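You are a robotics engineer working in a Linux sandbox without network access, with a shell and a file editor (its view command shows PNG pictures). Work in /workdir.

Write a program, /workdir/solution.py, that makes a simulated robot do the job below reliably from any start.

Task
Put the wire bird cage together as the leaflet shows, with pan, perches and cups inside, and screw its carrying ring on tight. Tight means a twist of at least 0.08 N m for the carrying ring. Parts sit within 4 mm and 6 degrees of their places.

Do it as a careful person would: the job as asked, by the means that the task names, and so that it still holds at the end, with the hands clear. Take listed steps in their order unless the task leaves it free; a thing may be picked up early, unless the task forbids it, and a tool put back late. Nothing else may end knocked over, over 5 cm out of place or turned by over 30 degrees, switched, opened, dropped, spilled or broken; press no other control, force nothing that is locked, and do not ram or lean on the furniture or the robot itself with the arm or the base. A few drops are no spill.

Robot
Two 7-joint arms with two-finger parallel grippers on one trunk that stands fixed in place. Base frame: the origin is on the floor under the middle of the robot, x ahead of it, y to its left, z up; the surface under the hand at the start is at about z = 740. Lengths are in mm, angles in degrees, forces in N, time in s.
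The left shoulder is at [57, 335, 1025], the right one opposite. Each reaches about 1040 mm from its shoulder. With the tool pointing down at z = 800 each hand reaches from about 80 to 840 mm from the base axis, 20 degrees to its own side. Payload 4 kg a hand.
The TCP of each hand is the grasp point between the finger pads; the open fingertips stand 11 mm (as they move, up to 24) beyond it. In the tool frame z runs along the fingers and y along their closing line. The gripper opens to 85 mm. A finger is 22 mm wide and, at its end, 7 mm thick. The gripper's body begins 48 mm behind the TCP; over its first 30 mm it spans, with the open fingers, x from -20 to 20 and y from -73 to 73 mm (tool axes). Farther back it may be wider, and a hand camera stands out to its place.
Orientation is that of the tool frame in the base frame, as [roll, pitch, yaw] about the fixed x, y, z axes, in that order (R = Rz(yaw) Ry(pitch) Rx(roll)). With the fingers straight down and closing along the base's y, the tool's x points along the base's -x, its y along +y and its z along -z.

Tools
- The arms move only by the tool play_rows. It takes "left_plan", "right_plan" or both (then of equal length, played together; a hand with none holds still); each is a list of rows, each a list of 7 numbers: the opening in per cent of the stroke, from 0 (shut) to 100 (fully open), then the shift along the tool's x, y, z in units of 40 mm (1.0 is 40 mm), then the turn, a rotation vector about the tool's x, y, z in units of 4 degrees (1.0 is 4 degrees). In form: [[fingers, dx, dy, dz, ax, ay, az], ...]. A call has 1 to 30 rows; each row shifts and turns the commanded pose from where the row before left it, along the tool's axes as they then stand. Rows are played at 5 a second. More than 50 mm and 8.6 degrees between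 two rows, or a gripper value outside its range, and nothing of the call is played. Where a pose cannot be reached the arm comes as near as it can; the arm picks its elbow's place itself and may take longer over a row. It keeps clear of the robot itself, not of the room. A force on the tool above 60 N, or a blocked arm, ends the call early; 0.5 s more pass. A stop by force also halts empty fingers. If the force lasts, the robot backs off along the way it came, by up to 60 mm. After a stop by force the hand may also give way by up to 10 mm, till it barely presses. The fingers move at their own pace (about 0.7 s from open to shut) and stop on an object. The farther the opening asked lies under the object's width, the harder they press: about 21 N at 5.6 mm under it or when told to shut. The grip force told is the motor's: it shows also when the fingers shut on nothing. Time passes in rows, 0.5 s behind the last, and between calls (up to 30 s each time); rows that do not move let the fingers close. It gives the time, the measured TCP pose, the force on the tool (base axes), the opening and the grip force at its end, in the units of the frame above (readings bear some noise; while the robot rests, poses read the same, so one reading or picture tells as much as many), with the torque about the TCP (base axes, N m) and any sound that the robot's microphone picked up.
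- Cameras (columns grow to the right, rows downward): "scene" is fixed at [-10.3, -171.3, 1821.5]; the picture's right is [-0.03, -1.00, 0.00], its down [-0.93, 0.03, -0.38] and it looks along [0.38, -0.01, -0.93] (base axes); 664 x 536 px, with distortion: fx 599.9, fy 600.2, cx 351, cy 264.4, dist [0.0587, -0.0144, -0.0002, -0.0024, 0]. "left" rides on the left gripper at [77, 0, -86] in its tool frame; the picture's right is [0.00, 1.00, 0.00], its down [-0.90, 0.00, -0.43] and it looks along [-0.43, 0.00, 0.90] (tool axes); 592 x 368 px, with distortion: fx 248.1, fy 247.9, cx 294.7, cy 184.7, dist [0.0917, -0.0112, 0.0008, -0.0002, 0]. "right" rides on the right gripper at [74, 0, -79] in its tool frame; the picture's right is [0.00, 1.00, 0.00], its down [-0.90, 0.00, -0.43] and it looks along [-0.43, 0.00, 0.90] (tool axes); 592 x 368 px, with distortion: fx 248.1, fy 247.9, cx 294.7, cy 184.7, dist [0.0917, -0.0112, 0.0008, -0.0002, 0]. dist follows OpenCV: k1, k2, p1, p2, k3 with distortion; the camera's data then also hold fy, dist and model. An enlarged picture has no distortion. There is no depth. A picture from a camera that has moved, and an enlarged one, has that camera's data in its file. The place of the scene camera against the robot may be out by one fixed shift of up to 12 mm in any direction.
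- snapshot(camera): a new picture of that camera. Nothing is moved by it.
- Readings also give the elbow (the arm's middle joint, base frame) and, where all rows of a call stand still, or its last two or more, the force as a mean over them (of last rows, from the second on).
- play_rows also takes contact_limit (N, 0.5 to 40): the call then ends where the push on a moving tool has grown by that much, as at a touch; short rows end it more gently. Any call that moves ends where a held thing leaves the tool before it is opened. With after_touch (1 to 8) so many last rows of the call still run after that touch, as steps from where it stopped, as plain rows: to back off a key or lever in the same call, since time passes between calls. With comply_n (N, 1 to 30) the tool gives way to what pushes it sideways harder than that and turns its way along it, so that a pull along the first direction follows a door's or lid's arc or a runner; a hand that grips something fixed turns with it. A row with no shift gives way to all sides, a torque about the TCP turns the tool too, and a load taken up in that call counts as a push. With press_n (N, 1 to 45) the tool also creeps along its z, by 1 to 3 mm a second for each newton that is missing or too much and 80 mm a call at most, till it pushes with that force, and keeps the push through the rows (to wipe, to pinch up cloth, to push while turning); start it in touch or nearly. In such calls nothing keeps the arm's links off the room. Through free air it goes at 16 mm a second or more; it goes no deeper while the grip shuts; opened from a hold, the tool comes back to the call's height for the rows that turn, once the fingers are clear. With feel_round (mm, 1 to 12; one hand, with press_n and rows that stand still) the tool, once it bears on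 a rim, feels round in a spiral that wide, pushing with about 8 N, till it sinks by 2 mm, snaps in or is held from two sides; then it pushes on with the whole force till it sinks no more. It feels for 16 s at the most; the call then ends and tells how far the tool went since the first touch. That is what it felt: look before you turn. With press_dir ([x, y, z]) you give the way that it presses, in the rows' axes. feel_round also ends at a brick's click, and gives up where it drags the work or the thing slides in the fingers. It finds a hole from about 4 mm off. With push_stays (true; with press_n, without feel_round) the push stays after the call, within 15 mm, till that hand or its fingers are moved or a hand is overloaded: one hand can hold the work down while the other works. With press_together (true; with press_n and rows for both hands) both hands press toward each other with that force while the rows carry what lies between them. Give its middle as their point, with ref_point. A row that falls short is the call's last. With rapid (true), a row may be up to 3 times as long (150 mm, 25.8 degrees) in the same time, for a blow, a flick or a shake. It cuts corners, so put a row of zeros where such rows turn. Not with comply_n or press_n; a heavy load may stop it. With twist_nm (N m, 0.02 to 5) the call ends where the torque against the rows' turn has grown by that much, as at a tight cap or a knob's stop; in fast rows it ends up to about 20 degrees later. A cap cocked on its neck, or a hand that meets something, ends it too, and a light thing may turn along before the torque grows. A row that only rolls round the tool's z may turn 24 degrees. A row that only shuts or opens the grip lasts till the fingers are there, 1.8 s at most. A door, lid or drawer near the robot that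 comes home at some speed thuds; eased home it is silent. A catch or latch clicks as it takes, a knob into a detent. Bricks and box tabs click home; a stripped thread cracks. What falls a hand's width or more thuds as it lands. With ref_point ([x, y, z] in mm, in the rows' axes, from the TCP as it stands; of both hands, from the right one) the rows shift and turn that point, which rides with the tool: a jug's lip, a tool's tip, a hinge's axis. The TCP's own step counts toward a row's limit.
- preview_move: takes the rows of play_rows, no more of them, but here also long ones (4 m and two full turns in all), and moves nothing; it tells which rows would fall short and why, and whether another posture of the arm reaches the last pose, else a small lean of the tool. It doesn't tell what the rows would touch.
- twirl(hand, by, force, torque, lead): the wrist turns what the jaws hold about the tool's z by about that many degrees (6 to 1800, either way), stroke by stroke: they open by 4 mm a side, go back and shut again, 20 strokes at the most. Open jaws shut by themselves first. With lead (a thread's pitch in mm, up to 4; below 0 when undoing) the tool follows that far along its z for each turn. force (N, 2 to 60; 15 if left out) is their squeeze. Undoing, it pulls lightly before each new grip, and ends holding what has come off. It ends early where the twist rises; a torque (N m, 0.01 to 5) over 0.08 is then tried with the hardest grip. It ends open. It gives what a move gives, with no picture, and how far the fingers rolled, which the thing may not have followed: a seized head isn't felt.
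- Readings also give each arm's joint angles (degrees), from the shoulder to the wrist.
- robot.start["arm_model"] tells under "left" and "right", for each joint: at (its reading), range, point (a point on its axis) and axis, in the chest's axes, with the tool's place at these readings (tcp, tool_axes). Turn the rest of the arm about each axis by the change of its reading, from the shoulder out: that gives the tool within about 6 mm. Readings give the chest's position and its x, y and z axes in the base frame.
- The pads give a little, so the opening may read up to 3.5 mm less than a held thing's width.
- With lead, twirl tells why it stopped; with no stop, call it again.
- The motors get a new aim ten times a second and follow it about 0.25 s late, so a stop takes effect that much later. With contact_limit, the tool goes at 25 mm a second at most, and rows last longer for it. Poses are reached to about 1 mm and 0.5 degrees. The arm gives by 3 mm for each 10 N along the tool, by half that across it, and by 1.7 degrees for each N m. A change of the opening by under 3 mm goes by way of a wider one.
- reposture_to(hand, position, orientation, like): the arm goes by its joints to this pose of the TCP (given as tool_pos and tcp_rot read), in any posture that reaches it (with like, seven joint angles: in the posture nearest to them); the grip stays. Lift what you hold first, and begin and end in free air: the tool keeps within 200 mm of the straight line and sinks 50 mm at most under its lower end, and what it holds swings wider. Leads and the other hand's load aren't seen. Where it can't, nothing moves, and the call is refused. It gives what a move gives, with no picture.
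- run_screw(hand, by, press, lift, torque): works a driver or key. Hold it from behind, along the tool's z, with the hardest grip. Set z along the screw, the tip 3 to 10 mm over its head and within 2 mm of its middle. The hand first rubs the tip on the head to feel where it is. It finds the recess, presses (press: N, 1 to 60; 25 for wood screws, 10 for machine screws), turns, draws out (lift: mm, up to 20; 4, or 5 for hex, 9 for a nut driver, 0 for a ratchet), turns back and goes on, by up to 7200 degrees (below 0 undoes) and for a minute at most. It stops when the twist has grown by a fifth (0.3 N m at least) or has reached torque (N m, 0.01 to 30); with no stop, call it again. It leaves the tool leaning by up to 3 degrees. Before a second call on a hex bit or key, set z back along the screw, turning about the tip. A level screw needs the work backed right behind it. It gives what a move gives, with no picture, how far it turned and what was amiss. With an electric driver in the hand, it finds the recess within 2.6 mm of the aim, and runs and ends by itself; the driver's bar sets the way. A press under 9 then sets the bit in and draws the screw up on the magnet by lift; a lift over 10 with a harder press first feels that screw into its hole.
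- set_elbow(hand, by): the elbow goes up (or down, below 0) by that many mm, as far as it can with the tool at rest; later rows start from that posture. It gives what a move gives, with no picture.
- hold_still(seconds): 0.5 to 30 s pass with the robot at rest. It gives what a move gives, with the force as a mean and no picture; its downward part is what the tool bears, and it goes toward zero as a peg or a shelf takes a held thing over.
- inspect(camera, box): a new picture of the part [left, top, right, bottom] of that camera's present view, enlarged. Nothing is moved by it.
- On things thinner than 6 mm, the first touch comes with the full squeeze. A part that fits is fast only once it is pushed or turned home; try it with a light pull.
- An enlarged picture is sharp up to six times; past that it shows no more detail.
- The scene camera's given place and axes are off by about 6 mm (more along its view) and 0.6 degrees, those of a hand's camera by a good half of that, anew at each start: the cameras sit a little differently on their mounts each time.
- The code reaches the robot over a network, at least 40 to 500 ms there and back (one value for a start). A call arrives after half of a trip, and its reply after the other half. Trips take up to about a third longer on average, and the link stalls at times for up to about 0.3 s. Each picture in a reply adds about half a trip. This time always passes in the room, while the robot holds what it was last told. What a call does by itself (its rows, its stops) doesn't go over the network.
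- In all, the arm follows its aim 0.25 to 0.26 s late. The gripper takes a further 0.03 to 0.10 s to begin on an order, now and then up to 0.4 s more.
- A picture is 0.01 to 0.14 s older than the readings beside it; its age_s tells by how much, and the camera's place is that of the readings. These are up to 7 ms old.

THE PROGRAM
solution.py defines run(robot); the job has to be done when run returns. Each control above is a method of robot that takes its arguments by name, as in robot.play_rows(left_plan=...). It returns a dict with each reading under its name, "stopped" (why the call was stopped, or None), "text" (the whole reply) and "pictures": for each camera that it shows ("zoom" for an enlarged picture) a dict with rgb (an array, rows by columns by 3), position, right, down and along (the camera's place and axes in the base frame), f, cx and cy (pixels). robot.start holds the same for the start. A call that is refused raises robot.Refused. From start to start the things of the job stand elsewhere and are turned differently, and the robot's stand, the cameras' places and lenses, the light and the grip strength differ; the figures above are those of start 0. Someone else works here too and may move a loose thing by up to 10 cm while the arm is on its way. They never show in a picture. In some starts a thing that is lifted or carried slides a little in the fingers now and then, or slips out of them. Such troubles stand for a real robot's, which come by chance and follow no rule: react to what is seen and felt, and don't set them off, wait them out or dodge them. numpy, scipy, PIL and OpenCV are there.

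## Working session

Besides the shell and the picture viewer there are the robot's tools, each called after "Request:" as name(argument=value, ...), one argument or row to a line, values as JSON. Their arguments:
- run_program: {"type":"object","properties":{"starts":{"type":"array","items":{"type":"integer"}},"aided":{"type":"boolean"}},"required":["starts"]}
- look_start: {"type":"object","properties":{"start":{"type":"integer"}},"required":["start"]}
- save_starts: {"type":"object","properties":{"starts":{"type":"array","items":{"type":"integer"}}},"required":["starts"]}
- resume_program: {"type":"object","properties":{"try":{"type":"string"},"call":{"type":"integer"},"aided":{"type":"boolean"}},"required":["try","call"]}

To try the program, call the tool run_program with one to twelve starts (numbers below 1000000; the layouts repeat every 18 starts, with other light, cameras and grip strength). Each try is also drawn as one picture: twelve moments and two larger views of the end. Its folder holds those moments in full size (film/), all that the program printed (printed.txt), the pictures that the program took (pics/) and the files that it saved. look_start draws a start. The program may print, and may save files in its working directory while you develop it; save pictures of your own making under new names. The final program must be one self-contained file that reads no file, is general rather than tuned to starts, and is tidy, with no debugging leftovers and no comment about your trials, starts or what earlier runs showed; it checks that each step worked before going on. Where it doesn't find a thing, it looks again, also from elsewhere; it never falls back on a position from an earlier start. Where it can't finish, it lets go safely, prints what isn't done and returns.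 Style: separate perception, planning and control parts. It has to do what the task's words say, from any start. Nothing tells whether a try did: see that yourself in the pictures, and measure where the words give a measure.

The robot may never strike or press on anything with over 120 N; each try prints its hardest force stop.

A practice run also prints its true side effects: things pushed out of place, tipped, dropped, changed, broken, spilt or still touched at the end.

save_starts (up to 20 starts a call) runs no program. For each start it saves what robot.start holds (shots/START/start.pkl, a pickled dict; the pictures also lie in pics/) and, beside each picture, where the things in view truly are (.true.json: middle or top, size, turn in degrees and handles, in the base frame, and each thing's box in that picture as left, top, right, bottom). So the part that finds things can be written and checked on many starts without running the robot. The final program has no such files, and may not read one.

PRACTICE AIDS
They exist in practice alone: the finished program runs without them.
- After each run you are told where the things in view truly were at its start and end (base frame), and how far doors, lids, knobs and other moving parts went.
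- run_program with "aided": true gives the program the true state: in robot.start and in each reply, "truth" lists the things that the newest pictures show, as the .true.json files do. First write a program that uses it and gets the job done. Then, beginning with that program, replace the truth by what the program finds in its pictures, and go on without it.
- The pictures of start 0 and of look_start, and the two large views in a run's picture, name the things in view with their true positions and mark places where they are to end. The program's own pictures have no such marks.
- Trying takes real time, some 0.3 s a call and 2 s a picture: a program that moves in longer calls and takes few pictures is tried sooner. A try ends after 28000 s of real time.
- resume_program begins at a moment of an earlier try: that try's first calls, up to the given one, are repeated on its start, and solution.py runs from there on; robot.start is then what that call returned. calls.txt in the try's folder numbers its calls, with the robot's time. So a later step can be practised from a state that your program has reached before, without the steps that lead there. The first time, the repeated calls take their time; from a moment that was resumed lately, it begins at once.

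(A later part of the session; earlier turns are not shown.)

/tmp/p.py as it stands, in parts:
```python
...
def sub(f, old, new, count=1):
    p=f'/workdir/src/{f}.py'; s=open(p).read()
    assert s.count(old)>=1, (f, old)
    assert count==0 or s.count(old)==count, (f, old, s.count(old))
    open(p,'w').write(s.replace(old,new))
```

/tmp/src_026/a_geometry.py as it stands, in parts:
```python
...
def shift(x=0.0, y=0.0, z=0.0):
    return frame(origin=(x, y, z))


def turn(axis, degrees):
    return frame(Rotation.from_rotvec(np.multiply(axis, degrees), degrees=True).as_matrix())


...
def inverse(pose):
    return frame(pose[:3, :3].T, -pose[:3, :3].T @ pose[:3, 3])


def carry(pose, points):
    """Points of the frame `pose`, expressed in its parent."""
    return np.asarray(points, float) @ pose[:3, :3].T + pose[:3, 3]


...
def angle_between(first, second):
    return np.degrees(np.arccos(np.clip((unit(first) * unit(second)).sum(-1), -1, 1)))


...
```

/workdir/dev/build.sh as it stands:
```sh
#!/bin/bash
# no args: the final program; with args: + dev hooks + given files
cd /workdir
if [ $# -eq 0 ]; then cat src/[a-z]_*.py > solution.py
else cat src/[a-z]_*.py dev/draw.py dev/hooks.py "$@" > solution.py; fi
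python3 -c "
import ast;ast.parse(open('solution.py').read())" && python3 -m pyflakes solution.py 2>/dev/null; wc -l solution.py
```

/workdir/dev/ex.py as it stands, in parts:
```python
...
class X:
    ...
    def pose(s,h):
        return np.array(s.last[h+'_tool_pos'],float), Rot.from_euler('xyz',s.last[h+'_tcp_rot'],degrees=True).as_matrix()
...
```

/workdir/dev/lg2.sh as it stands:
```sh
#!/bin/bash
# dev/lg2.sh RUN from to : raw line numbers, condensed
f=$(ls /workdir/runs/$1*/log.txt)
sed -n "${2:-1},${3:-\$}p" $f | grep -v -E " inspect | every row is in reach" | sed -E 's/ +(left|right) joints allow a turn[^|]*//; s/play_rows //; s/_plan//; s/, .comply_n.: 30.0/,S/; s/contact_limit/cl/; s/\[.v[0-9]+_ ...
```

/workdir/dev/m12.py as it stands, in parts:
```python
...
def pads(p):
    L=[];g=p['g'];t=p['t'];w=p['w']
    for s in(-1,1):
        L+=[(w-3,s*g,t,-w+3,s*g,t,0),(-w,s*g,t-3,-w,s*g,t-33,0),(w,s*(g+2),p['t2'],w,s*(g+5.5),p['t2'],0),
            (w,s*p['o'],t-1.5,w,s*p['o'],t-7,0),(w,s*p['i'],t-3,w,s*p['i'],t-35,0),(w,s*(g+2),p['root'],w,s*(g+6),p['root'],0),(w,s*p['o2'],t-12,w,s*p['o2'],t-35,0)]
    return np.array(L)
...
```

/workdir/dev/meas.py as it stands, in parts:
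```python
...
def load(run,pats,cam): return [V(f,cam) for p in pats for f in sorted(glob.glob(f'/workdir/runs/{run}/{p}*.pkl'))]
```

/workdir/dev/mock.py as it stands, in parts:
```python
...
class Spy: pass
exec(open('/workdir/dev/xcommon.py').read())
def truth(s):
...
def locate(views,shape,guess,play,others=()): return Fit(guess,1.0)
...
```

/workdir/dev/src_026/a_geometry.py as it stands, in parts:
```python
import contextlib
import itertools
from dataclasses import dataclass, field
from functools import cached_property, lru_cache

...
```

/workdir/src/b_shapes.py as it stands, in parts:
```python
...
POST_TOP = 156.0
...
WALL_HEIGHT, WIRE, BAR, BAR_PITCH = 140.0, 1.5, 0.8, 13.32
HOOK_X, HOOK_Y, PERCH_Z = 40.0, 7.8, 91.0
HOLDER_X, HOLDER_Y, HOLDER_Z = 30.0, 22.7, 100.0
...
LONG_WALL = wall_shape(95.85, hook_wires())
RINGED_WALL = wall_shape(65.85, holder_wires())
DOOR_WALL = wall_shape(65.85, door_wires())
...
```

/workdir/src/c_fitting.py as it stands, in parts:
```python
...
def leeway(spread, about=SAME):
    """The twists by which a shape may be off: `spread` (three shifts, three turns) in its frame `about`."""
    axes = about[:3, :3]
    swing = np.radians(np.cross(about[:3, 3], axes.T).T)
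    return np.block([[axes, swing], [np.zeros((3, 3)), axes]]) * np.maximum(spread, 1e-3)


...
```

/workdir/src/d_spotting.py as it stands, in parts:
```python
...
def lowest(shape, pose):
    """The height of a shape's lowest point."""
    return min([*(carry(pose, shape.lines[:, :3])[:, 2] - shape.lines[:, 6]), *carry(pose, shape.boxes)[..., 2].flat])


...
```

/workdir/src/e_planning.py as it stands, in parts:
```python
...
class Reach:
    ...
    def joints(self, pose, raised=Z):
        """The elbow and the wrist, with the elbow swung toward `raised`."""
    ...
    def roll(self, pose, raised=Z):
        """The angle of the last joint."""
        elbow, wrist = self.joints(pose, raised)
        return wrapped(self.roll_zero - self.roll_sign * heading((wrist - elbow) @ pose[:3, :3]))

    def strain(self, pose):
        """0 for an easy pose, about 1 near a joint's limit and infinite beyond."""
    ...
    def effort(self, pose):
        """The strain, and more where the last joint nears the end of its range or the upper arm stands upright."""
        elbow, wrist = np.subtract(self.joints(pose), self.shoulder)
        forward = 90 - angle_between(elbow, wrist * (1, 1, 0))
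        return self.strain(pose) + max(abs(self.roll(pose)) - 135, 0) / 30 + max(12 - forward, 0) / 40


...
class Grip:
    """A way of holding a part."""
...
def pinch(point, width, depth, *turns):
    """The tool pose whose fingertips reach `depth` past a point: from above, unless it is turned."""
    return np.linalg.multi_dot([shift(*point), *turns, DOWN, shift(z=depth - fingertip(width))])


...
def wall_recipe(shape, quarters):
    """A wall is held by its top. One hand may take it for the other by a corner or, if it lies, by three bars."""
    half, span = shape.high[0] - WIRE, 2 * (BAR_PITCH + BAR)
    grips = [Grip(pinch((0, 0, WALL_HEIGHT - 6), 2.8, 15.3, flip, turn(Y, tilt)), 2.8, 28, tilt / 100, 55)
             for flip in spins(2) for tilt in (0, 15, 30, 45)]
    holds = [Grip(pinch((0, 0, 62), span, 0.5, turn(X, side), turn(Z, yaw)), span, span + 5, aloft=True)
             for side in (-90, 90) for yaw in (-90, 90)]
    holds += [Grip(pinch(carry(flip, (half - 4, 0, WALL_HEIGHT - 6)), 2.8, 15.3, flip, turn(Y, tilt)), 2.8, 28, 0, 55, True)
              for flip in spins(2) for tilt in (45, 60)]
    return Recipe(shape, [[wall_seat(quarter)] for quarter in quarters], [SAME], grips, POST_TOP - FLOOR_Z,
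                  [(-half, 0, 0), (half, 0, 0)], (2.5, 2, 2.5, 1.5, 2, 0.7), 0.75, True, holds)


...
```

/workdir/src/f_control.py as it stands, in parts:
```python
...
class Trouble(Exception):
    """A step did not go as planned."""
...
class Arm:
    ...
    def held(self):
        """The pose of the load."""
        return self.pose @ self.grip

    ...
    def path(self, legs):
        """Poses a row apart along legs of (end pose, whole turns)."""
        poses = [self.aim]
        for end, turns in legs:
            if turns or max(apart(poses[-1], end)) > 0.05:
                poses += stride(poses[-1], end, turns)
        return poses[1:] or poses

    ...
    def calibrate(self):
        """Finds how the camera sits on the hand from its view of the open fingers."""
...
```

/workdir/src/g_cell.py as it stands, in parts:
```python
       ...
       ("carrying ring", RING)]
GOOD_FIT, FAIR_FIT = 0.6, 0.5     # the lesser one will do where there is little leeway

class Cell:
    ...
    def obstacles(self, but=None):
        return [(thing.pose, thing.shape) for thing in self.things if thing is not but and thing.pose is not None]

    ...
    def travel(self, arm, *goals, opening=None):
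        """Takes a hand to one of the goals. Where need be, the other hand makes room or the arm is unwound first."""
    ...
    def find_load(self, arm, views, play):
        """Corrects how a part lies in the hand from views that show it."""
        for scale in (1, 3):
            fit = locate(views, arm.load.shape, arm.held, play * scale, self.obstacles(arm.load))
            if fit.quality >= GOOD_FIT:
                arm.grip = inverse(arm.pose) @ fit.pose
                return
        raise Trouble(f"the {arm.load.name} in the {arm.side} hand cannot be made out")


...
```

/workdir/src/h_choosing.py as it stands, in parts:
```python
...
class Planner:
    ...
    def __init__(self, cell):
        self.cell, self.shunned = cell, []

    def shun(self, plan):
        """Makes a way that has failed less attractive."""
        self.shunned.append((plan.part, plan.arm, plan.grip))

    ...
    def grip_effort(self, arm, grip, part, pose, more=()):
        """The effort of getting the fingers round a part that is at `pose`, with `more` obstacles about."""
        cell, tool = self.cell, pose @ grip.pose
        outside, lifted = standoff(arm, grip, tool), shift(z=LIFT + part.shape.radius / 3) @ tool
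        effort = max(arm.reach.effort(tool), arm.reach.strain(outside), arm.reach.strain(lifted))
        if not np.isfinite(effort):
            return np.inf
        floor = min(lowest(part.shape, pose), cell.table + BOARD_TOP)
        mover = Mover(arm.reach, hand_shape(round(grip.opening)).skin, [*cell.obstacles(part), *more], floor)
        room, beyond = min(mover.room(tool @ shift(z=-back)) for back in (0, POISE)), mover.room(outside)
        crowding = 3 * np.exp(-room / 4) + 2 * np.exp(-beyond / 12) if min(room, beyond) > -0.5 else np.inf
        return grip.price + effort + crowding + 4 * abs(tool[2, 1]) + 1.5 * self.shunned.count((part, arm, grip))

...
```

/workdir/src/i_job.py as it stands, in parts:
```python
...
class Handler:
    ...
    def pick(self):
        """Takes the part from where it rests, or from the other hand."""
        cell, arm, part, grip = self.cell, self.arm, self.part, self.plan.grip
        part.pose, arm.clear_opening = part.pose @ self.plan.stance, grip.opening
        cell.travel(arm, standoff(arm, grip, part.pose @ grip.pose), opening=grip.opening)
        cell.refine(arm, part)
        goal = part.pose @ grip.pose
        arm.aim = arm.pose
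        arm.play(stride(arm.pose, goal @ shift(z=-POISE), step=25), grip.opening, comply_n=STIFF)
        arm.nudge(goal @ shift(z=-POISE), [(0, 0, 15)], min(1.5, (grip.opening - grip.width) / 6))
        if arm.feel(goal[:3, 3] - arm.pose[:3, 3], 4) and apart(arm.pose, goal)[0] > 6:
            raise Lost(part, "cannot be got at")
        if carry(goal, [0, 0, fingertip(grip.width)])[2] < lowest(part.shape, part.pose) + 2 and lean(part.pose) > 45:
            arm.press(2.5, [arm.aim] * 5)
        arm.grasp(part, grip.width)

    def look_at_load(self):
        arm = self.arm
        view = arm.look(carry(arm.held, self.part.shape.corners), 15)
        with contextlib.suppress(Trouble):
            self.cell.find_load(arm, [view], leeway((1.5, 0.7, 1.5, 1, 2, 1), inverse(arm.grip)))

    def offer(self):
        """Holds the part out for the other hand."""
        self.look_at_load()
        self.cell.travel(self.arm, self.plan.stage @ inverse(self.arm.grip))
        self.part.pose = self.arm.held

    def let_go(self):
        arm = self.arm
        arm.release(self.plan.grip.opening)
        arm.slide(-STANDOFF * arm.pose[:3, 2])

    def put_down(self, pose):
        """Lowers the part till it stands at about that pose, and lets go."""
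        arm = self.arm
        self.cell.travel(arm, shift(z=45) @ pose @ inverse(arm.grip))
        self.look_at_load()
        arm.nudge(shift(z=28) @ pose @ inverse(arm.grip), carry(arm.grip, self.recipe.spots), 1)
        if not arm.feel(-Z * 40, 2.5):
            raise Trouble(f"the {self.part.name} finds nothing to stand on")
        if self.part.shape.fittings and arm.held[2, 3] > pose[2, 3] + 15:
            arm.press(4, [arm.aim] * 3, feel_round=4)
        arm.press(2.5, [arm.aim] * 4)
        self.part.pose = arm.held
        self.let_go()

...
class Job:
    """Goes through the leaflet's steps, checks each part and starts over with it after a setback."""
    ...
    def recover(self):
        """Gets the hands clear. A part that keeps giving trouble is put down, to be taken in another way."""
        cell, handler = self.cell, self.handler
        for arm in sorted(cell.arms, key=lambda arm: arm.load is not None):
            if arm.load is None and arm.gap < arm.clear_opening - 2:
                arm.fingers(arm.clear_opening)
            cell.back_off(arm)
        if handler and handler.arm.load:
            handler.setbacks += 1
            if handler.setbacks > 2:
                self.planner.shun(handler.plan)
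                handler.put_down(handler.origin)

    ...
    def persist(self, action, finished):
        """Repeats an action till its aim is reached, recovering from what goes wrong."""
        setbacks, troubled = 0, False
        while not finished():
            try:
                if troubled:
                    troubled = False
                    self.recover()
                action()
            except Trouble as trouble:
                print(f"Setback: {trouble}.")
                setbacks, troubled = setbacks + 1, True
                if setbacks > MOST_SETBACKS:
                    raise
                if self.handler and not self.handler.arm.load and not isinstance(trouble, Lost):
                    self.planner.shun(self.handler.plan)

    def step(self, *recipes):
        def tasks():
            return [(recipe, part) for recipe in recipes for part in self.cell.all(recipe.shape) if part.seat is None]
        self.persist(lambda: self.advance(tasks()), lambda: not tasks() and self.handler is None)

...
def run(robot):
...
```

```bash
cd /workdir; python3 - <<'PYEOF'
import sys; sys.path.insert(0,'/workdir/dev'); from p import sub
import subprocess
subprocess.run("rm -rf dev/src_028; cp -r src dev/src_028",shell=True)
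sub('g_cell.py','''        """Corrects how a part lies in the hand from views that show it."""
        for scale in (1, 3):
            fit = locate(views, arm.load.shape, arm.held, play * scale, self.obstacles(arm.load))
            if fit.quality >= GOOD_FIT:
                arm.grip = inverse(arm.pose) @ fit.pose
                return
        raise Trouble(f"the {arm.load.name} in the {arm.side} hand cannot be made out")
''','''        """Corrects how a part lies in the hand from views that show it. It may have slid between the pads."""
        shape, others = arm.load.shape, self.obstacles(arm.load)
        fit = locate(views, shape, arm.held, play, others)
        if fit.quality < SURE_FIT:
            grips = (shift(z=15 + out) @ turn(Y, angle) @ shift(z=-15) @ arm.grip for out in (0, 6) for angle in (0, -12, 12))
            slid = max((locate(views, shape, arm.pose @ grip, leeway((3, 0.7, 3, 1, 5, 1), inverse(grip)), others)
                        for grip in grips), key=lambda fit: fit.quality)
            fit = slid if slid.quality > fit.quality + 0.08 else fit
        if fit.quality < GOOD_FIT:
            raise Trouble(f"the {arm.load.name} in the {arm.side} hand cannot be made out")
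        arm.grip = inverse(arm.pose) @ fit.pose
''')
sub('g_cell.py','GOOD_FIT, FAIR_FIT = 0.6, 0.5     # the lesser one will do where there is little leeway','SURE_FIT, GOOD_FIT, FAIR_FIT = 0.8, 0.6, 0.5     # the least of them will do where there is little leeway')
sub('i_job.py','''        self.look_at_load()
        self.cell.travel(self.arm, self.plan.stage @ inverse(self.arm.grip))
        self.part.pose''','''        self.cell.travel(self.arm, self.plan.stage @ inverse(self.arm.grip))
        self.look_at_load()
        self.part.pose''')
sub('i_job.py','''        self.part.pose = arm.held
        self.let_go()''','''        self.part.pose = shift(z=pose[2, 3] - arm.held[2, 3]) @ arm.held
        self.let_go()''')
sub('i_job.py','lowest(part.shape, part.pose) + 2 and','lowest(part.shape, part.pose) + 3 and')
sub('i_job.py','''                if self.handler and not self.handler.arm.load and not isinstance(trouble, Lost):
                    self.planner.shun(self.handler.plan)''','''                if self.handler and not self.handler.arm.load:
                    self.planner.shun(self.handler.plan, 0.4 if isinstance(trouble, Lost) else 1.5)''')
sub('i_job.py','''                self.planner.shun(handler.plan)
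''','''                self.planner.shun(handler.plan, 1.5)
''')
sub('h_choosing.py','''self.cell, self.shunned = cell, []

    def shun(self, plan):
        """Makes a way that has failed less attractive."""
        self.shunned.append((plan.part, plan.arm, plan.grip))''','''self.cell, self.shunned = cell, Counter()

    def shun(self, plan, price):
        """Makes a way that has failed less attractive."""
        self.shunned[plan.part, plan.arm, plan.grip] += price''')
sub('h_choosing.py','1.5 * self.shunned.count((part, arm, grip))','self.shunned[part, arm, grip]')
sub('a_geometry.py','import itertools\n','import itertools\nfrom collections import Counter\n')
sub('e_planning.py','''    """A wall is held by its top. One hand may take it for the other by a corner or, if it lies, by three bars."""
    half, span = shape.high[0] - WIRE, 2 * (BAR_PITCH + BAR)
    grips = [Grip(pinch((0, 0, WALL_HEIGHT - 6), 2.8, 15.3, flip, turn(Y, tilt)), 2.8, 28, tilt / 100, 55)
             for flip in spins(2) for tilt in (0, 15, 30, 45)]
    holds = [Grip(pinch((0, 0, 62), span, 0.5, turn(X, side), turn(Z, yaw)), span, span + 5, aloft=True)
             for side in (-90, 90) for yaw in (-90, 90)]
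    holds += [Grip(pinch(carry(flip, (half - 4, 0, WALL_HEIGHT - 6)), 2.8, 15.3, flip, turn(Y, tilt)), 2.8, 28, 0, 55, True)
              for flip in spins(2) for tilt in (45, 60)]
''','''    """A wall is held by its top. One hand may take it for the other by a corner, by three bars or by a fitting."""
    half, span, top = shape.high[0] - WIRE, 2 * (BAR_PITCH + BAR), WALL_HEIGHT - 6
    grips = [Grip(pinch((0, 0, top), 2.8, 15.3, flip, turn(Y, tilt)), 2.8, 28, tilt / 100, 55)
             for flip in spins(2) for tilt in (0, 15, 30, 45)]
    holds = [Grip(pinch(carry(flip, (half - 4, 0, top)), 2.8, 15.3, flip, turn(Y, tilt)), 2.8, 28, 0, 55, True)
             for flip in spins(2) for tilt in (45, 60)]
    holds += [Grip(pinch((0, 0, 80), span, 6.5, turn(X, side), turn(Z, yaw)), span, span + 5, 1, aloft=True)
              for side in (-90, 90) for yaw in (-90, 90)]
    if shape is LONG_WALL:
        holds += [Grip(pinch((x, HOOK_Y, PERCH_Z - 3), 16, 6.5, turn(X, -90), turn(Z, yaw)), 16, 30, 1, aloft=True)
                  for x in (-HOOK_X, HOOK_X) for yaw in (-90, 90)]
    if shape is RINGED_WALL:
        holds += [Grip(pinch((x, HOLDER_Y, HOLDER_Z), 2, 14, turn(X, -90), flip), 2, 24, 1, aloft=True)
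                  for x in (-HOLDER_X - 8, HOLDER_X + 8) for flip in spins(2)]
''')
sub('e_planning.py','''        """The strain, and more where the last joint nears the end of its range or the upper arm stands upright."""
        elbow, wrist = np.subtract(self.joints(pose), self.shoulder)
        forward = 90 - angle_between(elbow, wrist * (1, 1, 0))
        return self.strain(pose) + max(abs(self.roll(pose)) - 135, 0) / 30 + max(12 - forward, 0) / 40
''','''        """The strain, and more with the last joint near its end, the upper arm upright or the wrist by the other arm."""
        elbow, wrist = self.joints(pose)
        forward = 90 - angle_between(elbow - self.shoulder, (wrist - self.shoulder) * (1, 1, 0))
        beside = np.linalg.norm((wrist - self.shoulder * (1, -1, 1) - 90 * X)[:2])
        excess = [(abs(self.roll(pose)) - 135) / 30, (12 - forward) / 40, (210 - beside) / 45]
        return self.strain(pose) + np.maximum(excess, 0).sum()
''')
PYEOF
cat dev/p.py; cat dev/mock.py | head -80
```

```text
import re
def sub(f, old, new, count=1):
    p=f'/workdir/src/{f}.py'; s=open(p).read()
    assert s.count(old)>=1, (f, old)
    assert count==0 or s.count(old)==count, (f, old, s.count(old))
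    open(p,'w').write(s.replace(old,new))
# ideal robot for testing the planning alone
from lib import *
import copy
SHAPE_NAMES={}; _count={'call':0}
VERB=False
def log(*a):
    if VERB: print(*a)
say=log
class Spy: pass
exec(open('/workdir/dev/xcommon.py').read())
def truth(s):
    seen={}
    for c in ['scene','right','left']:
        for t in json.load(open(f'/workdir/shots/{s}/pics/000_{c}.true.json'))['things']: seen[(t['name'],tuple(t['centre']))]=t
    return list(seen.values())
class Mock:
    class Refused(Exception): pass
    def __init__(s,n):
        s.start=pickle.load(open(f'/workdir/shots/{n}/start.pkl','rb')); s.d={k:v for k,v in s.start.items() if k.startswith(('left','right'))}
        s.T={h:frame(Rotation.from_euler('xyz',s.d[h+'_tcp_rot'],degrees=True).as_matrix(),s.d[h+'_tool_pos']) for h in('left','right')}
        ch=frame(np.array(s.start['chest axes']).T,s.start['chest position']); s.R={h:Reach(s.start['arm_model'][h],ch) for h in s.T}
        s.width=0; s.t=0; s.calls=0; s.worst=0
    def play_rows(s,left_plan=None,right_plan=None,**k):
        h='left' if left_plan else 'right'; rows=left_plan or right_plan; s.calls+=1
        for r in rows:
            s.T[h]=s.T[h]@from_twist(np.array(r[1:])*[40,40,40,4,4,4]); s.t+=.2
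            assert np.linalg.norm(r[1:4])*40<=50 and np.linalg.norm(r[4:])*4<=(8.6 if abs(r[4])+abs(r[5])>1e-6 else 24),r
        s.t+=.6
        if 'press_n' in k: s.T[h]=shift(z=-1)@s.T[h]
        s.d[h+'_tool_pos']=s.T[h][:3,3]; s.d[h+'_tcp_rot']=Rotation.from_matrix(s.T[h][:3,:3]).as_euler('xyz',degrees=True)
        s.d[h+'_elbow']=s.R[h].joints(s.T[h])[0];  s.d[h+"_joint angles"]=[0]*6+[s.R[h].roll(s.T[h])]; s.d[h+'_finger_gap']=rows[-1][0]*.85 if rows[-1][0]>0 else s.width
        return dict(s.d,stopped=None,text='')
    def inspect(s,camera,box):
        s.t+=.3; s.calls+=1
        return dict(pictures={'zoom':dict(rgb=np.zeros((368,592,3),np.uint8),f=248,cx=296,cy=184)})
def locate(views,shape,guess,play,others=()): return Fit(guess,1.0)
def _prev(s,left_plan=None,right_plan=None):
    rows=left_plan or right_plan; assert 1<=len(rows)<=30; s.calls+=1; s.t+=.3
    return dict(text='every row is in reach',stopped=None)
Mock.preview_move=_prev
Mock.set_elbow=lambda s,hand,by: dict(s.d,stopped=None,text='')
def _rep(s,hand,position,orientation,like):
    s.T[hand]=frame(Rotation.from_euler('xyz',orientation,degrees=True).as_matrix(),position)
    return s.play_rows(**{hand+'_plan':[[s.d[hand+'_finger_gap']/.85,0,0,0,0,0,0]]})
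Mock.reposture_to=_repTraceback (most recent call last):
  File "<stdin>", line 4, in <module>
  File "/workdir/dev/p.py", line 3, in sub
    p=f'/workdir/src/{f}.py'; s=open(p).read()
                                ~~~~^^^
FileNotFoundError: [Errno 2] No such file or directory: '/workdir/src/g_cell.py.py'
```

```bash
cd /workdir; sed -i "s|p=f'/workdir/src/{f}.py'|p=f'/workdir/src/{f.removesuffix(\".py\")}.py'|" dev/p.py; python3 - <<'PYEOF'
import sys; sys.path.insert(0,'/workdir/dev'); from p import sub
sub('g_cell','''        """Corrects how a part lies in the hand from views that show it."""
        for scale in (1, 3):
            fit = locate(views, arm.load.shape, arm.held, play * scale, self.obstacles(arm.load))
            if fit.quality >= GOOD_FIT:
                arm.grip = inverse(arm.pose) @ fit.pose
                return
        raise Trouble(f"the {arm.load.name} in the {arm.side} hand cannot be made out")
''','''        """Corrects how a part lies in the hand from views that show it. It may have slid between the pads."""
        shape, others = arm.load.shape, self.obstacles(arm.load)
        fit = locate(views, shape, arm.held, play, others)
        if fit.quality < SURE_FIT:
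            grips = (shift(z=15 + out) @ turn(Y, angle) @ shift(z=-15) @ arm.grip for out in (0, 6) for angle in (0, -12, 12))
            slid = max((locate(views, shape, arm.pose @ grip, leeway((3, 0.7, 3, 1, 5, 1), inverse(grip)), others)
                        for grip in grips), key=lambda fit: fit.quality)
            fit = slid if slid.quality > fit.quality + 0.08 else fit
        if fit.quality < GOOD_FIT:
            raise Trouble(f"the {arm.load.name} in the {arm.side} hand cannot be made out")
        arm.grip = inverse(arm.pose) @ fit.pose
''')
sub('g_cell','GOOD_FIT, FAIR_FIT = 0.6, 0.5     # the lesser one will do where there is little leeway','SURE_FIT, GOOD_FIT, FAIR_FIT = 0.8, 0.6, 0.5     # the least of them will do where there is little leeway')
sub('i_job','''        self.look_at_load()
        self.cell.travel(self.arm, self.plan.stage @ inverse(self.arm.grip))
        self.part.pose''','''        self.cell.travel(self.arm, self.plan.stage @ inverse(self.arm.grip))
        self.look_at_load()
        self.part.pose''')
sub('i_job','''        self.part.pose = arm.held
        self.let_go()''','''        self.part.pose = shift(z=pose[2, 3] - arm.held[2, 3]) @ arm.held
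        self.let_go()''')
sub('i_job','lowest(part.shape, part.pose) + 2 and','lowest(part.shape, part.pose) + 3 and')
sub('i_job','''                if self.handler and not self.handler.arm.load and not isinstance(trouble, Lost):
                    self.planner.shun(self.handler.plan)''','''                if self.handler and not self.handler.arm.load:
                    self.planner.shun(self.handler.plan, 0.4 if isinstance(trouble, Lost) else 1.5)''')
sub('i_job','''                self.planner.shun(handler.plan)
''','''                self.planner.shun(handler.plan, 1.5)
''')
sub('h_choosing','''self.cell, self.shunned = cell, []

    def shun(self, plan):
        """Makes a way that has failed less attractive."""
        self.shunned.append((plan.part, plan.arm, plan.grip))''','''self.cell, self.shunned = cell, Counter()

    def shun(self, plan, price):
        """Makes a way that has failed less attractive."""
        self.shunned[plan.part, plan.arm, plan.grip] += price''')
sub('h_choosing','1.5 * self.shunned.count((part, arm, grip))','self.shunned[part, arm, grip]')
sub('a_geometry','import itertools\n','import itertools\nfrom collections import Counter\n')
sub('e_planning','''    """A wall is held by its top. One hand may take it for the other by a corner or, if it lies, by three bars."""
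    half, span = shape.high[0] - WIRE, 2 * (BAR_PITCH + BAR)
    grips = [Grip(pinch((0, 0, WALL_HEIGHT - 6), 2.8, 15.3, flip, turn(Y, tilt)), 2.8, 28, tilt / 100, 55)
             for flip in spins(2) for tilt in (0, 15, 30, 45)]
    holds = [Grip(pinch((0, 0, 62), span, 0.5, turn(X, side), turn(Z, yaw)), span, span + 5, aloft=True)
             for side in (-90, 90) for yaw in (-90, 90)]
    holds += [Grip(pinch(carry(flip, (half - 4, 0, WALL_HEIGHT - 6)), 2.8, 15.3, flip, turn(Y, tilt)), 2.8, 28, 0, 55, True)
              for flip in spins(2) for tilt in (45, 60)]
''','''    """A wall is held by its top. One hand may take it for the other by a corner, by three bars or by a fitting."""
    half, span, top = shape.high[0] - WIRE, 2 * (BAR_PITCH + BAR), WALL_HEIGHT - 6
    grips = [Grip(pinch((0, 0, top), 2.8, 15.3, flip, turn(Y, tilt)), 2.8, 28, tilt / 100, 55)
             for flip in spins(2) for tilt in (0, 15, 30, 45)]
    holds = [Grip(pinch(carry(flip, (half - 4, 0, top)), 2.8, 15.3, flip, turn(Y, tilt)), 2.8, 28, 0, 55, True)
             for flip in spins(2) for tilt in (45, 60)]
    holds += [Grip(pinch((0, 0, 80), span, 6.5, turn(X, side), turn(Z, yaw)), span, span + 5, 1, aloft=True)
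              for side in (-90, 90) for yaw in (-90, 90)]
    if shape is LONG_WALL:
        holds += [Grip(pinch((x, HOOK_Y, PERCH_Z - 3), 16, 6.5, turn(X, -90), turn(Z, yaw)), 16, 30, 1, aloft=True)
                  for x in (-HOOK_X, HOOK_X) for yaw in (-90, 90)]
    if shape is RINGED_WALL:
        holds += [Grip(pinch((x, HOLDER_Y, HOLDER_Z), 2, 14, turn(X, -90), flip), 2, 24, 1, aloft=True)
                  for x in (-HOLDER_X - 8, HOLDER_X + 8) for flip in spins(2)]
''')
sub('e_planning','''        """The strain, and more where the last joint nears the end of its range or the upper arm stands upright."""
        elbow, wrist = np.subtract(self.joints(pose), self.shoulder)
        forward = 90 - angle_between(elbow, wrist * (1, 1, 0))
        return self.strain(pose) + max(abs(self.roll(pose)) - 135, 0) / 30 + max(12 - forward, 0) / 40
''','''        """The strain, and more with the last joint near its end, the upper arm upright or the wrist by the other arm."""
        elbow, wrist = self.joints(pose)
        forward = 90 - angle_between(elbow - self.shoulder, (wrist - self.shoulder) * (1, 1, 0))
        beside = np.linalg.norm((wrist - self.shoulder * (1, -1, 1) - 90 * X)[:2])
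        excess = [(abs(self.roll(pose)) - 135) / 30, (12 - forward) / 40, (210 - beside) / 45]
        return self.strain(pose) + np.maximum(excess, 0).sum()
''')
PYEOF
cat dev/xcommon.py | head -40; cd dev; timeout 500 python3 t3.py 2 7 11
```

```text
SHAPES = {"cage base": BASE, "tin pan": PAN, "cage roof": ROOF, "long cage wall": LONG_WALL, "ringed cage wall": RINGED_WALL,
          "cage door wall": DOOR_WALL, "wooden perch": PERCH, "blue feed cup": CUP, "carrying ring": RING}
def from_truth(truth):
    out = []
    for t in truth:
        n = t["name"]; c = t["centre"]
        if n == "parts board":
            if t["size"][2] > 20: out.append(Thing("rack", RACK, level(c[0], c[1], 740, t["yaw"])))
            continue
        if n == "leaflet": out.append(Thing(n, LEAFLET, level(c[0], c[1], 740, t["yaw"]))); continue
        sh = SHAPES[n]; R = level(*c, t["yaw"])
        if "wall" in n: R = R @ turn(X, -t["tilt"] if t["tilt"] < 45 else 90)
        if n == "wooden perch": R = R @ turn(X, 90)
        if sh is CUP and t["tilt"] > 20: R = R @ turn(X, t["tilt"])
        if sh is RING and t["tilt"] > 20: R = R @ (turn(X, t["tilt"]) if t["tilt"] > 95 else turn(Y, t["tilt"]))
        pose = R @ shift(*-sh.middle)
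        if t["tilt"] > 20 and sh in (CUP, RING): pose = shift(z=740 - lowest(sh, pose)) @ pose
        out.append(Thing(n, sh, pose))
    return out
def seed(cell, truth):
    for t in from_truth(truth):
        next(x for x in cell.all(t.shape) if x.pose is None).pose = t.pose
2 pan:r0/1.2 long:l4/0.4 long:l1/0.9 door:l0/0.4 [Setback: the ringed wall lies where no hand can take it to its place.] [find] [Setback: the ringed wall lies where no hand can take it to its place.] [find] [Setback: the ringed wall lies where no hand can take it to its place.] [find] [Setback: the ringed wall lies where no hand can take it to its place.] [find] [Setback: the ringed wall lies where no hand can take it to its place.] [find] [Setback: the ringed wall lies where no hand can take it to its place.] [find] [Setback: the ringed wall lies where no hand can take it to its place.] [find] [Setback: the ringed wall lies where no hand can take it to its place.] [find] [Setback: the ringed wall lies where no hand can take it to its place.] [find] [Setback: the ringed wall lies where no hand can take it to its place.] [Giving up because the ringed wall lies where no hand can take it to its place. Not fitted: ringed wall, perch, perch, roof, cup, cup, carrying ring.] t=158 calls=115 cpu=11
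7 pan:r1/1.4 long:l4/0.4 long:r1/2.6 door:r0/0.6 ring:l5/0.8 perc:r0/1.5 perc:l0/1.5 cup:r0/0.3 cup:r0/0.3 roof:r7/0.2 carr:rH8/2.1 carr:r0/0.2 t=449 calls=307 cpu=28
11 pan:r1/1.0 long:l0/0.7 long:lH2/1.1 ->r4/0.5 door:r1/0.8 ring:l5/0.9 perc:r0/1.5 perc:r0/1.5 cup:r0/0.0 cup:r0/0.4 roof:r1/0.2 carr:rH3/3.2 ->l-6/1.0 carr:r0/0.1 t=481 calls=327 cpu=42/workdir/src/f_control.py:90: UserWarning: Gimbal lock detected. Setting third angle to zero since it is not possible to uniquely determine all angles.
  stopped = self.call("play_rows", **{f"{self.side}_plan": rows[:30]}, **options)["stopped"]
```

```bash
cd /workdir; python3 - <<'PYEOF'
import sys; sys.path.insert(0,'/workdir/dev'); from p import sub
sub('e_planning','''    if shape is LONG_WALL:
        holds += [Grip(pinch((x, HOOK_Y, PERCH_Z - 3), 16, 6.5, turn(X, -90), turn(Z, yaw)), 16, 30, 1, aloft=True)
                  for x in (-HOOK_X, HOOK_X) for yaw in (-90, 90)]
    if shape is RINGED_WALL:
        holds += [Grip(pinch((x, HOLDER_Y, HOLDER_Z), 2, 14, turn(X, -90), flip), 2, 24, 1, aloft=True)
                  for x in (-HOLDER_X - 8, HOLDER_X + 8) for flip in spins(2)]
''','''    if shape is not DOOR_WALL:
        (x, y, z), width, depth = FITTING_PINCH[shape]
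        holds += [Grip(pinch((side * x, y, z), width, depth, turn(X, -90), turn(Z, yaw), turn(Y, tilt)), width, width + 10,
                       1 + abs(tilt) / 100, aloft=True) for side in (-1, 1) for yaw in (-90, 90) for tilt in (-30, 0, 30)]
''')
sub('e_planning','''ROOF_SEAT = shift(z=POST_TOP - 8)
''','''ROOF_SEAT = shift(z=POST_TOP - 8)

# The middle of a hook and of a holder, its width, and how far the fingertips go past that middle.
FITTING_PINCH = {LONG_WALL: ((HOOK_X, HOOK_Y, PERCH_Z - 3), 16, 6.5), RINGED_WALL: ((HOLDER_X, HOLDER_Y, HOLDER_Z), 36, 12)}
''')
PYEOF
cd dev; timeout 500 python3 t3.py 2 2>&1 | cut -c1-400; cd ..; cat > dev/x_ringed.py <<'PYEOF'
def _assemble(self):
    cell = self.cell
    for arm in cell.arms: arm.calibrate()
    self.persist(self.scout.survey, lambda: self.scout.surveyed)
    self.step(wall_recipe(LONG_WALL, (0, 2)))
    self.step(wall_recipe(RINGED_WALL, (1, 3)))
Job.assemble = _assemble
PYEOF
dev/build.sh dev/w.py dev/x_ringed.py; python3 dev/smoke.py 2 2>&1 | tail -3
```

```text
/workdir/src/f_control.py:90: UserWarning: Gimbal lock detected. Setting third angle to zero since it is not possible to uniquely determine all angles.
  stopped = self.call("play_rows", **{f"{self.side}_plan": rows[:30]}, **options)["stopped"]
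2 pan:r0/1.2 long:l4/0.4 long:l1/0.9 door:l0/0.4 ring:lH9/4.1 ->r4/0.6 perc:r0/1.4 perc:r0/1.4 cup:r0/0.0 cup:l0/0.4 roof:r0/0.1 carr:r0/0.5 t=412 calls=297 cpu=25
2188 solution.py
smoke ended 140 calls 169 s
```

Request:
run_program(
  starts=[74,56],
)

```text
start 74: the program ran to its end; ended at 898 s after 337 calls; force stops 0; side effects: none; picture: runs/031_start74/film.png
truly, at the start (base frame, mm): cage base middle [449.0, -84.0, 818.0], turned -91.0 degrees; tin pan middle [342.0, -364.0, 758.0], turned -85.0 degrees; cage roof middle [575.0, -454.0, 789.0], turned 76.0 degrees; long cage wall middle [577.0, 297.0, 819.0], turned -88.0 degrees; long cage wall middle [507.0, 294.0, 819.0], turned -88.0 degrees; ringed cage wall middle [290.0, 5.0, 761.0], turned 85.0 degrees; cage door wall middle [334.0, 288.0, 819.0], turned -88.0 degrees; wooden perch middle [368.0, 182.0, 764.0], turned -88.0 degrees; blue feed cup middle [292.0, -159.0, 756.0], turned 20.0 degrees; wooden perch middle [369.0, 139.0, 764.0], turned -88.0 degrees; blue feed cup middle [391.0, -616.0, 756.0], turned 124.0 degrees; carrying ring middle [306.0, -546.0, 774.0], turned 23.0 degrees; parts board middle [445.0, 257.0, 755.0], turned -88.0 degrees
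truly, at the end (base frame, mm): cage base middle [449.0, -83.0, 818.0], turned -91.0 degrees; tin pan middle [342.0, -364.0, 758.0], turned -85.0 degrees; cage roof middle [575.0, -454.0, 789.0], turned 76.0 degrees; long cage wall middle [383.0, -83.0, 824.0], turned -91.0 degrees; long cage wall middle [515.0, -84.0, 824.0], turned 89.0 degrees; ringed cage wall middle [498.0, 295.0, 792.0], turned -87.0 degrees; cage door wall middle [334.0, 288.0, 819.0], turned -88.0 degrees; wooden perch middle [368.0, 182.0, 764.0], turned -88.0 degrees; blue feed cup middle [292.0, -159.0, 756.0], turned 20.0 degrees; wooden perch middle [369.0, 139.0, 764.0], turned -88.0 degrees; blue feed cup middle [391.0, -616.0, 756.0], turned 124.0 degrees; carrying ring middle [306.0, -546.0, 774.0], turned 23.0 degrees; parts board middle [443.0, -390.0, 744.0], turned -85.0 degrees
Setback: the right hand cannot make room.
Setback: the right hand cannot make room.
Setback: the right hand cannot make room.
Setback: the right hand cannot make room.
Setback: the right hand cannot make room.
Setback: the right hand cannot make room.
Setback: the ringed wall is not where it was.
Setback: the right hand cannot make room.
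Setback: the ringed wall cannot be found.
Setback: the ringed wall cannot be found.
Giving up because the ringed wall cannot be found. Not fitted: door wall, ringed wall, perch, perch, roof, pan, cup, cup, carrying ring.

start 56: the program ran to its end; ended at 483 s after 201 calls; force stops 0; side effects: none; picture: runs/031_start56/film.png
truly, at the start (base frame, mm): cage base middle [449.0, -84.0, 818.0], turned -91.0 degrees; tin pan middle [342.0, -364.0, 758.0], turned -85.0 degrees; cage roof middle [575.0, -454.0, 789.0], turned 76.0 degrees; long cage wall middle [577.0, 297.0, 819.0], turned -88.0 degrees; long cage wall middle [507.0, 294.0, 819.0], turned -88.0 degrees; ringed cage wall middle [290.0, 5.0, 761.0], turned 85.0 degrees; cage door wall middle [334.0, 288.0, 819.0], turned -88.0 degrees; wooden perch middle [368.0, 182.0, 764.0], turned -88.0 degrees; blue feed cup middle [292.0, -159.0, 756.0], turned 20.0 degrees; wooden perch middle [369.0, 139.0, 764.0], turned -88.0 degrees; blue feed cup middle [391.0, -616.0, 756.0], turned 124.0 degrees; carrying ring middle [306.0, -546.0, 774.0], turned 23.0 degrees; parts board middle [445.0, 257.0, 755.0], turned -88.0 degrees; leaflet middle [764.0, -27.0, 873.0], turned -90.0 degrees
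truly, at the end (base frame, mm): cage base middle [448.0, -84.0, 818.0], turned -91.0 degrees; tin pan middle [342.0, -364.0, 758.0], turned -85.0 degrees; cage roof middle [575.0, -454.0, 789.0], turned 76.0 degrees; long cage wall middle [383.0, -82.0, 824.0], turned -91.0 degrees; long cage wall middle [515.0, -86.0, 824.0], turned 89.0 degrees; ringed cage wall middle [594.0, 298.0, 817.0], turned -88.0 degrees; cage door wall middle [334.0, 288.0, 819.0], turned -88.0 degrees; wooden perch middle [368.0, 182.0, 764.0], turned -88.0 degrees; blue feed cup middle [292.0, -159.0, 756.0], turned 20.0 degrees; wooden perch middle [369.0, 139.0, 764.0], turned -88.0 degrees; blue feed cup middle [391.0, -616.0, 756.0], turned 124.0 degrees; carrying ring middle [306.0, -546.0, 774.0], turned 23.0 degrees; parts board middle [445.0, 257.0, 755.0], turned -88.0 degrees
Setback: the right hand cannot make room.
Setback: the right hand cannot make room.
Setback: the right hand cannot make room.
Setback: the right hand cannot make room.
Setback: the right hand cannot make room.
Setback: the right hand cannot make room.
Setback: the right hand cannot make room.
Setback: the right hand cannot make room.
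Setback: the right hand cannot make room.
Setback: the ringed wall is not where it was.
Giving up because the ringed wall is not where it was. Not fitted: door wall, ringed wall, perch, perch, roof, pan, cup, cup, carrying ring.
```

```bash
cd /workdir; n=$(grep -n "plan ringed" runs/031_start56/log.txt | head -1 | cut -d: -f1); J=1 W=230 dev/lg2.sh 031_start56 $n $((n+62))
```

```text
## plan ringed wall right grip H14 cost 3.73 from [219.81   9.86 746.16] yaw 85.73 lean 90.29 to [480.   200.   981.61] yaw 120.00 lean 0.00
>> pick cpu 102
123 263.6 {right: 30}  r [303.3, -60.6, 914.7] [164.3, -10.2, 88.1] F[-0.1, -1.6, 0.2] gap 46.3 J[40, 9, -16, 129, 23, 27, 12]
124 267.0 {right: 13}  r [286.3, 34.2, 830.5] [-179.7, 29.8, 176.2] F[-0.4, 0.3, -0.3] gap 46.3 J[65, 36, -19, 117, 63, 47, 43]
  fit 69 RINGED_WALL q=0.94 n=600 [219.2  10.6 744.3] yaw 85.48 lean 89.88 moved [ 0.7  -1.86 -0.66 -0.41 -0.25  0.17] c125r
126 269.5 {right: 4,S}  r [302.3, 34.5, 800.5] [180.0, 30.2, 175.4] F[0.2, 0.6, 0.9] gap 46.4 J[65, 40, -16, 118, 69, 44, 38]
127 271.4 {right: 5,S, cl: 4}  r [315.0, 32.9, 776.6] [180.0, 30.2, 175.4] F[-0.2, -0.8, -0.1] gap 46.4 J[65, 43, -14, 118, 74, 41, 34]
128 272.8 {right: 1}  r [315.3, 32.8, 777.0] [180.0, 30.2, 175.4] F[-0.4, -0.1, 0.4] gap 35.7 J[65, 43, -14, 118, 74, 41, 34]
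129 274.6 {right: 5,S}  r [315.4, 32.3, 821.6] [179.8, 30.2, 175.4] F[-0.1, 0.8, -0.9] gap 35.7 J[62, 37, -17, 117, 66, 44, 43]
>> hand_over cpu 105
131 282.4 {right: 26}  r [438.0, 208.8, 1075.7] [0.2, 59.8, 30.1] F[0.4, -1.0, -0.6] gap 35.7 J[78, 61, 11, 108, 137, 106, 1]
  fit 70 RINGED_WALL q=0.91 n=600 [482.18 199.66 981.17] yaw 119.80 lean 0.20 moved [-0.29 -1.03 -0.47 -0.07  0.09 -0.06] c132r
>> pick cpu 107
134 290.0 {left: 18}  l [505.3, 269.8, 1161.8] [179.8, -44.8, -60.0] F[0.0, -0.1, 0.8] gap 28.0 J[1, 7, 26, 95, -49, 79, 94]
  fit 71 RINGED_WALL q=0.86 n=592 [482.14 202.01 981.81] yaw 120.01 lean 0.38 moved [ 2.06 -1.13  0.64  0.31 -0.43  0.21] c135l
136 292.6 {left: 5,S}  l [468.6, 223.3, 1142.2] [179.9, -44.9, -60.0] F[0.1, -0.2, 0.6] gap 28.0 J[6, 1, 22, 105, -47, 70, 92]
137 294.5 {left: 5,S, cl: 4}  l [480.7, 207.2, 1122.0] [179.8, -44.8, -59.5] F[0.1, -0.3, -0.6] gap 28.0 J[7, 2, 20, 107, -49, 65, 92]
138 295.9 {left: 1}  l [480.5, 207.2, 1121.9] [179.7, -44.8, -59.5] F[-0.6, 0.4, 0.4] gap 2.8 J[7, 2, 20, 107, -49, 65, 92]
139 297.1 {right: 1}  r [438.2, 209.0, 1075.6] [0.3, 59.8, 30.3] F[-0.6, 0.2, 0.1] gap 46.6 J[77, 61, 11, 108, 137, 106, 1]
140 298.9 {right: 5,S}  r [393.2, 183.2, 1045.2] [0.3, 59.8, 30.3] F[-0.3, 1.3, 0.5] gap 46.6 J[80, 65, 7, 113, 131, 114, -3]
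>> set_in cpu 110
!! Setback: the right hand cannot make room.
>> recover cpu 112
>> set_in cpu 112
!! Setback: the right hand cannot make room.
>> recover cpu 115
>> set_in cpu 115
!! Setback: the right hand cannot make room.
>> recover cpu 118
>> put_down  cpu 118
142 312.8 {left: 24}  l [565.4, 288.8, 936.6] [178.9, -45.1, 93.3] F[1.4, 0.5, 0.4] gap 2.8 J[51, 53, 48, 76, 7, 76, -108]
143 314.4 set_elbow {hand: left, by: 27.11221753390282}  l [564.8, 289.4, 936.6] [178.9, -45.0, 93.3] F[0.5, -0.3, 0.7] gap 2.8 J[45, 49, 36, 76, 16, 77, -115]  
  fit 72 RINGED_WALL q=0.94 n=449 [566.63 293.88 796.41] yaw -87.01 lean 1.17 moved [ 1.42 -0.55 -0.13  0.22 -0.58  0.76] c144l
145 316.2 {left: 2,S}  l [566.3, 289.2, 919.9] [179.7, -45.8, 91.9] F[0.5, 0.0, -0.6] gap 2.8 J[45, 51, 35, 76, 16, 76, -115]
146 317.6 {left: 7,S, cl: 2.5}  l [566.4, 289.1, 911.4] [179.7, -45.7, 91.9] F[0.7, -0.1, -0.3] gap 2.8 J[45, 52, 35, 76, 16, 75, -116] STOP r3 touch
147 324.5 {left: 3, press_n: 4, feel_round: 4}  l [568.0, 289.9, 888.9] [179.7, -46.0, 92.4] F[-0.2, 0.6, 0.2] gap 2.8 J[45, 54, 35, 77, 16, 73, -117] STOP r3 it sank and bears again, or is held from two sides; the commanded pose 
148 326.1 {left: 4, press_n: 2.5}  l [568.2, 289.9, 888.9] [179.6, -46.0, 92.4] F[-0.4, 0.6, 3.3] gap 2.8 J[45, 54, 35, 77, 16, 73, -117]
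149 327.4 {left: 1}  l [567.9, 289.7, 887.8] [179.6, -46.0, 92.4] F[0.6, 0.6, -0.3] gap 28.3 J[45, 54, 35, 77, 16, 73, -117]
150 329.2 {left: 5,S}  l [569.4, 246.2, 929.3] [179.6, -46.0, 92.4] F[0.4, 0.7, -0.2] gap 28.3 J[47, 53, 35, 69, 15, 83, -116]
>> choose  cpu 118
## plan ringed wall left grip 0 cost 0.16 from [568.75 296.75 751.73] yaw -87.40 lean 0.47 to [100.  -0.  14.] yaw 90.00 lean 0.00
>> pick cpu 118
152 333.6 {left: 12}  l [512.5, 293.0, 952.9] [179.6, -0.5, 92.5] F[0.3, 0.1, 0.3] gap 28.3 J[21, 25, 24, 94, -11, 63, -87]
  fit 73 RINGED_WALL q=0.80 n=600 [567.69 295.6  751.45] yaw -87.72 lean 5.84 moved [ 1.11 -1.12 -0.26 -6.24 -0.33 -0.33] c153l
154 336.4 {left: 6,S}  l [585.0, 296.8, 921.7] [-174.1, 0.4, 92.4] F[0.0, -0.5, 0.2] gap 28.3 J[15, 40, 22, 74, -15, 75, -84]
155 338.2 {left: 5,S, cl: 4}  l [582.8, 296.1, 893.3] [-174.1, 0.4, 92.4] F[0.4, -0.1, -0.2] gap 28.3 J[15, 42, 22, 77, -16, 70, -84]
156 339.6 {left: 1}  l [582.7, 296.2, 893.5] [-174.1, 0.4, 92.3] F[-0.1, 0.1, 1.1] gap 2.8 J[15, 42, 22, 77, -16, 70, -84]
157 341.4 {left: 5,S}  l [582.3, 296.9, 939.0] [-174.1, 0.4, 92.5] F[-0.4, 1.0, -1.5] gap 2.3 J[15, 39, 22, 73, -14, 77, -85]
>> set_in cpu 119
159 346.8 {left: 18}  l [451.1, 15.5, 1063.2] [180.0, 0.3, -0.7] F[0.2, -0.5, -0.1] gap 2.3 J[38, 27, -2, 68, 1, 85, -38]
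!! Setback: the right hand cannot make room.
>> recover cpu 128
```

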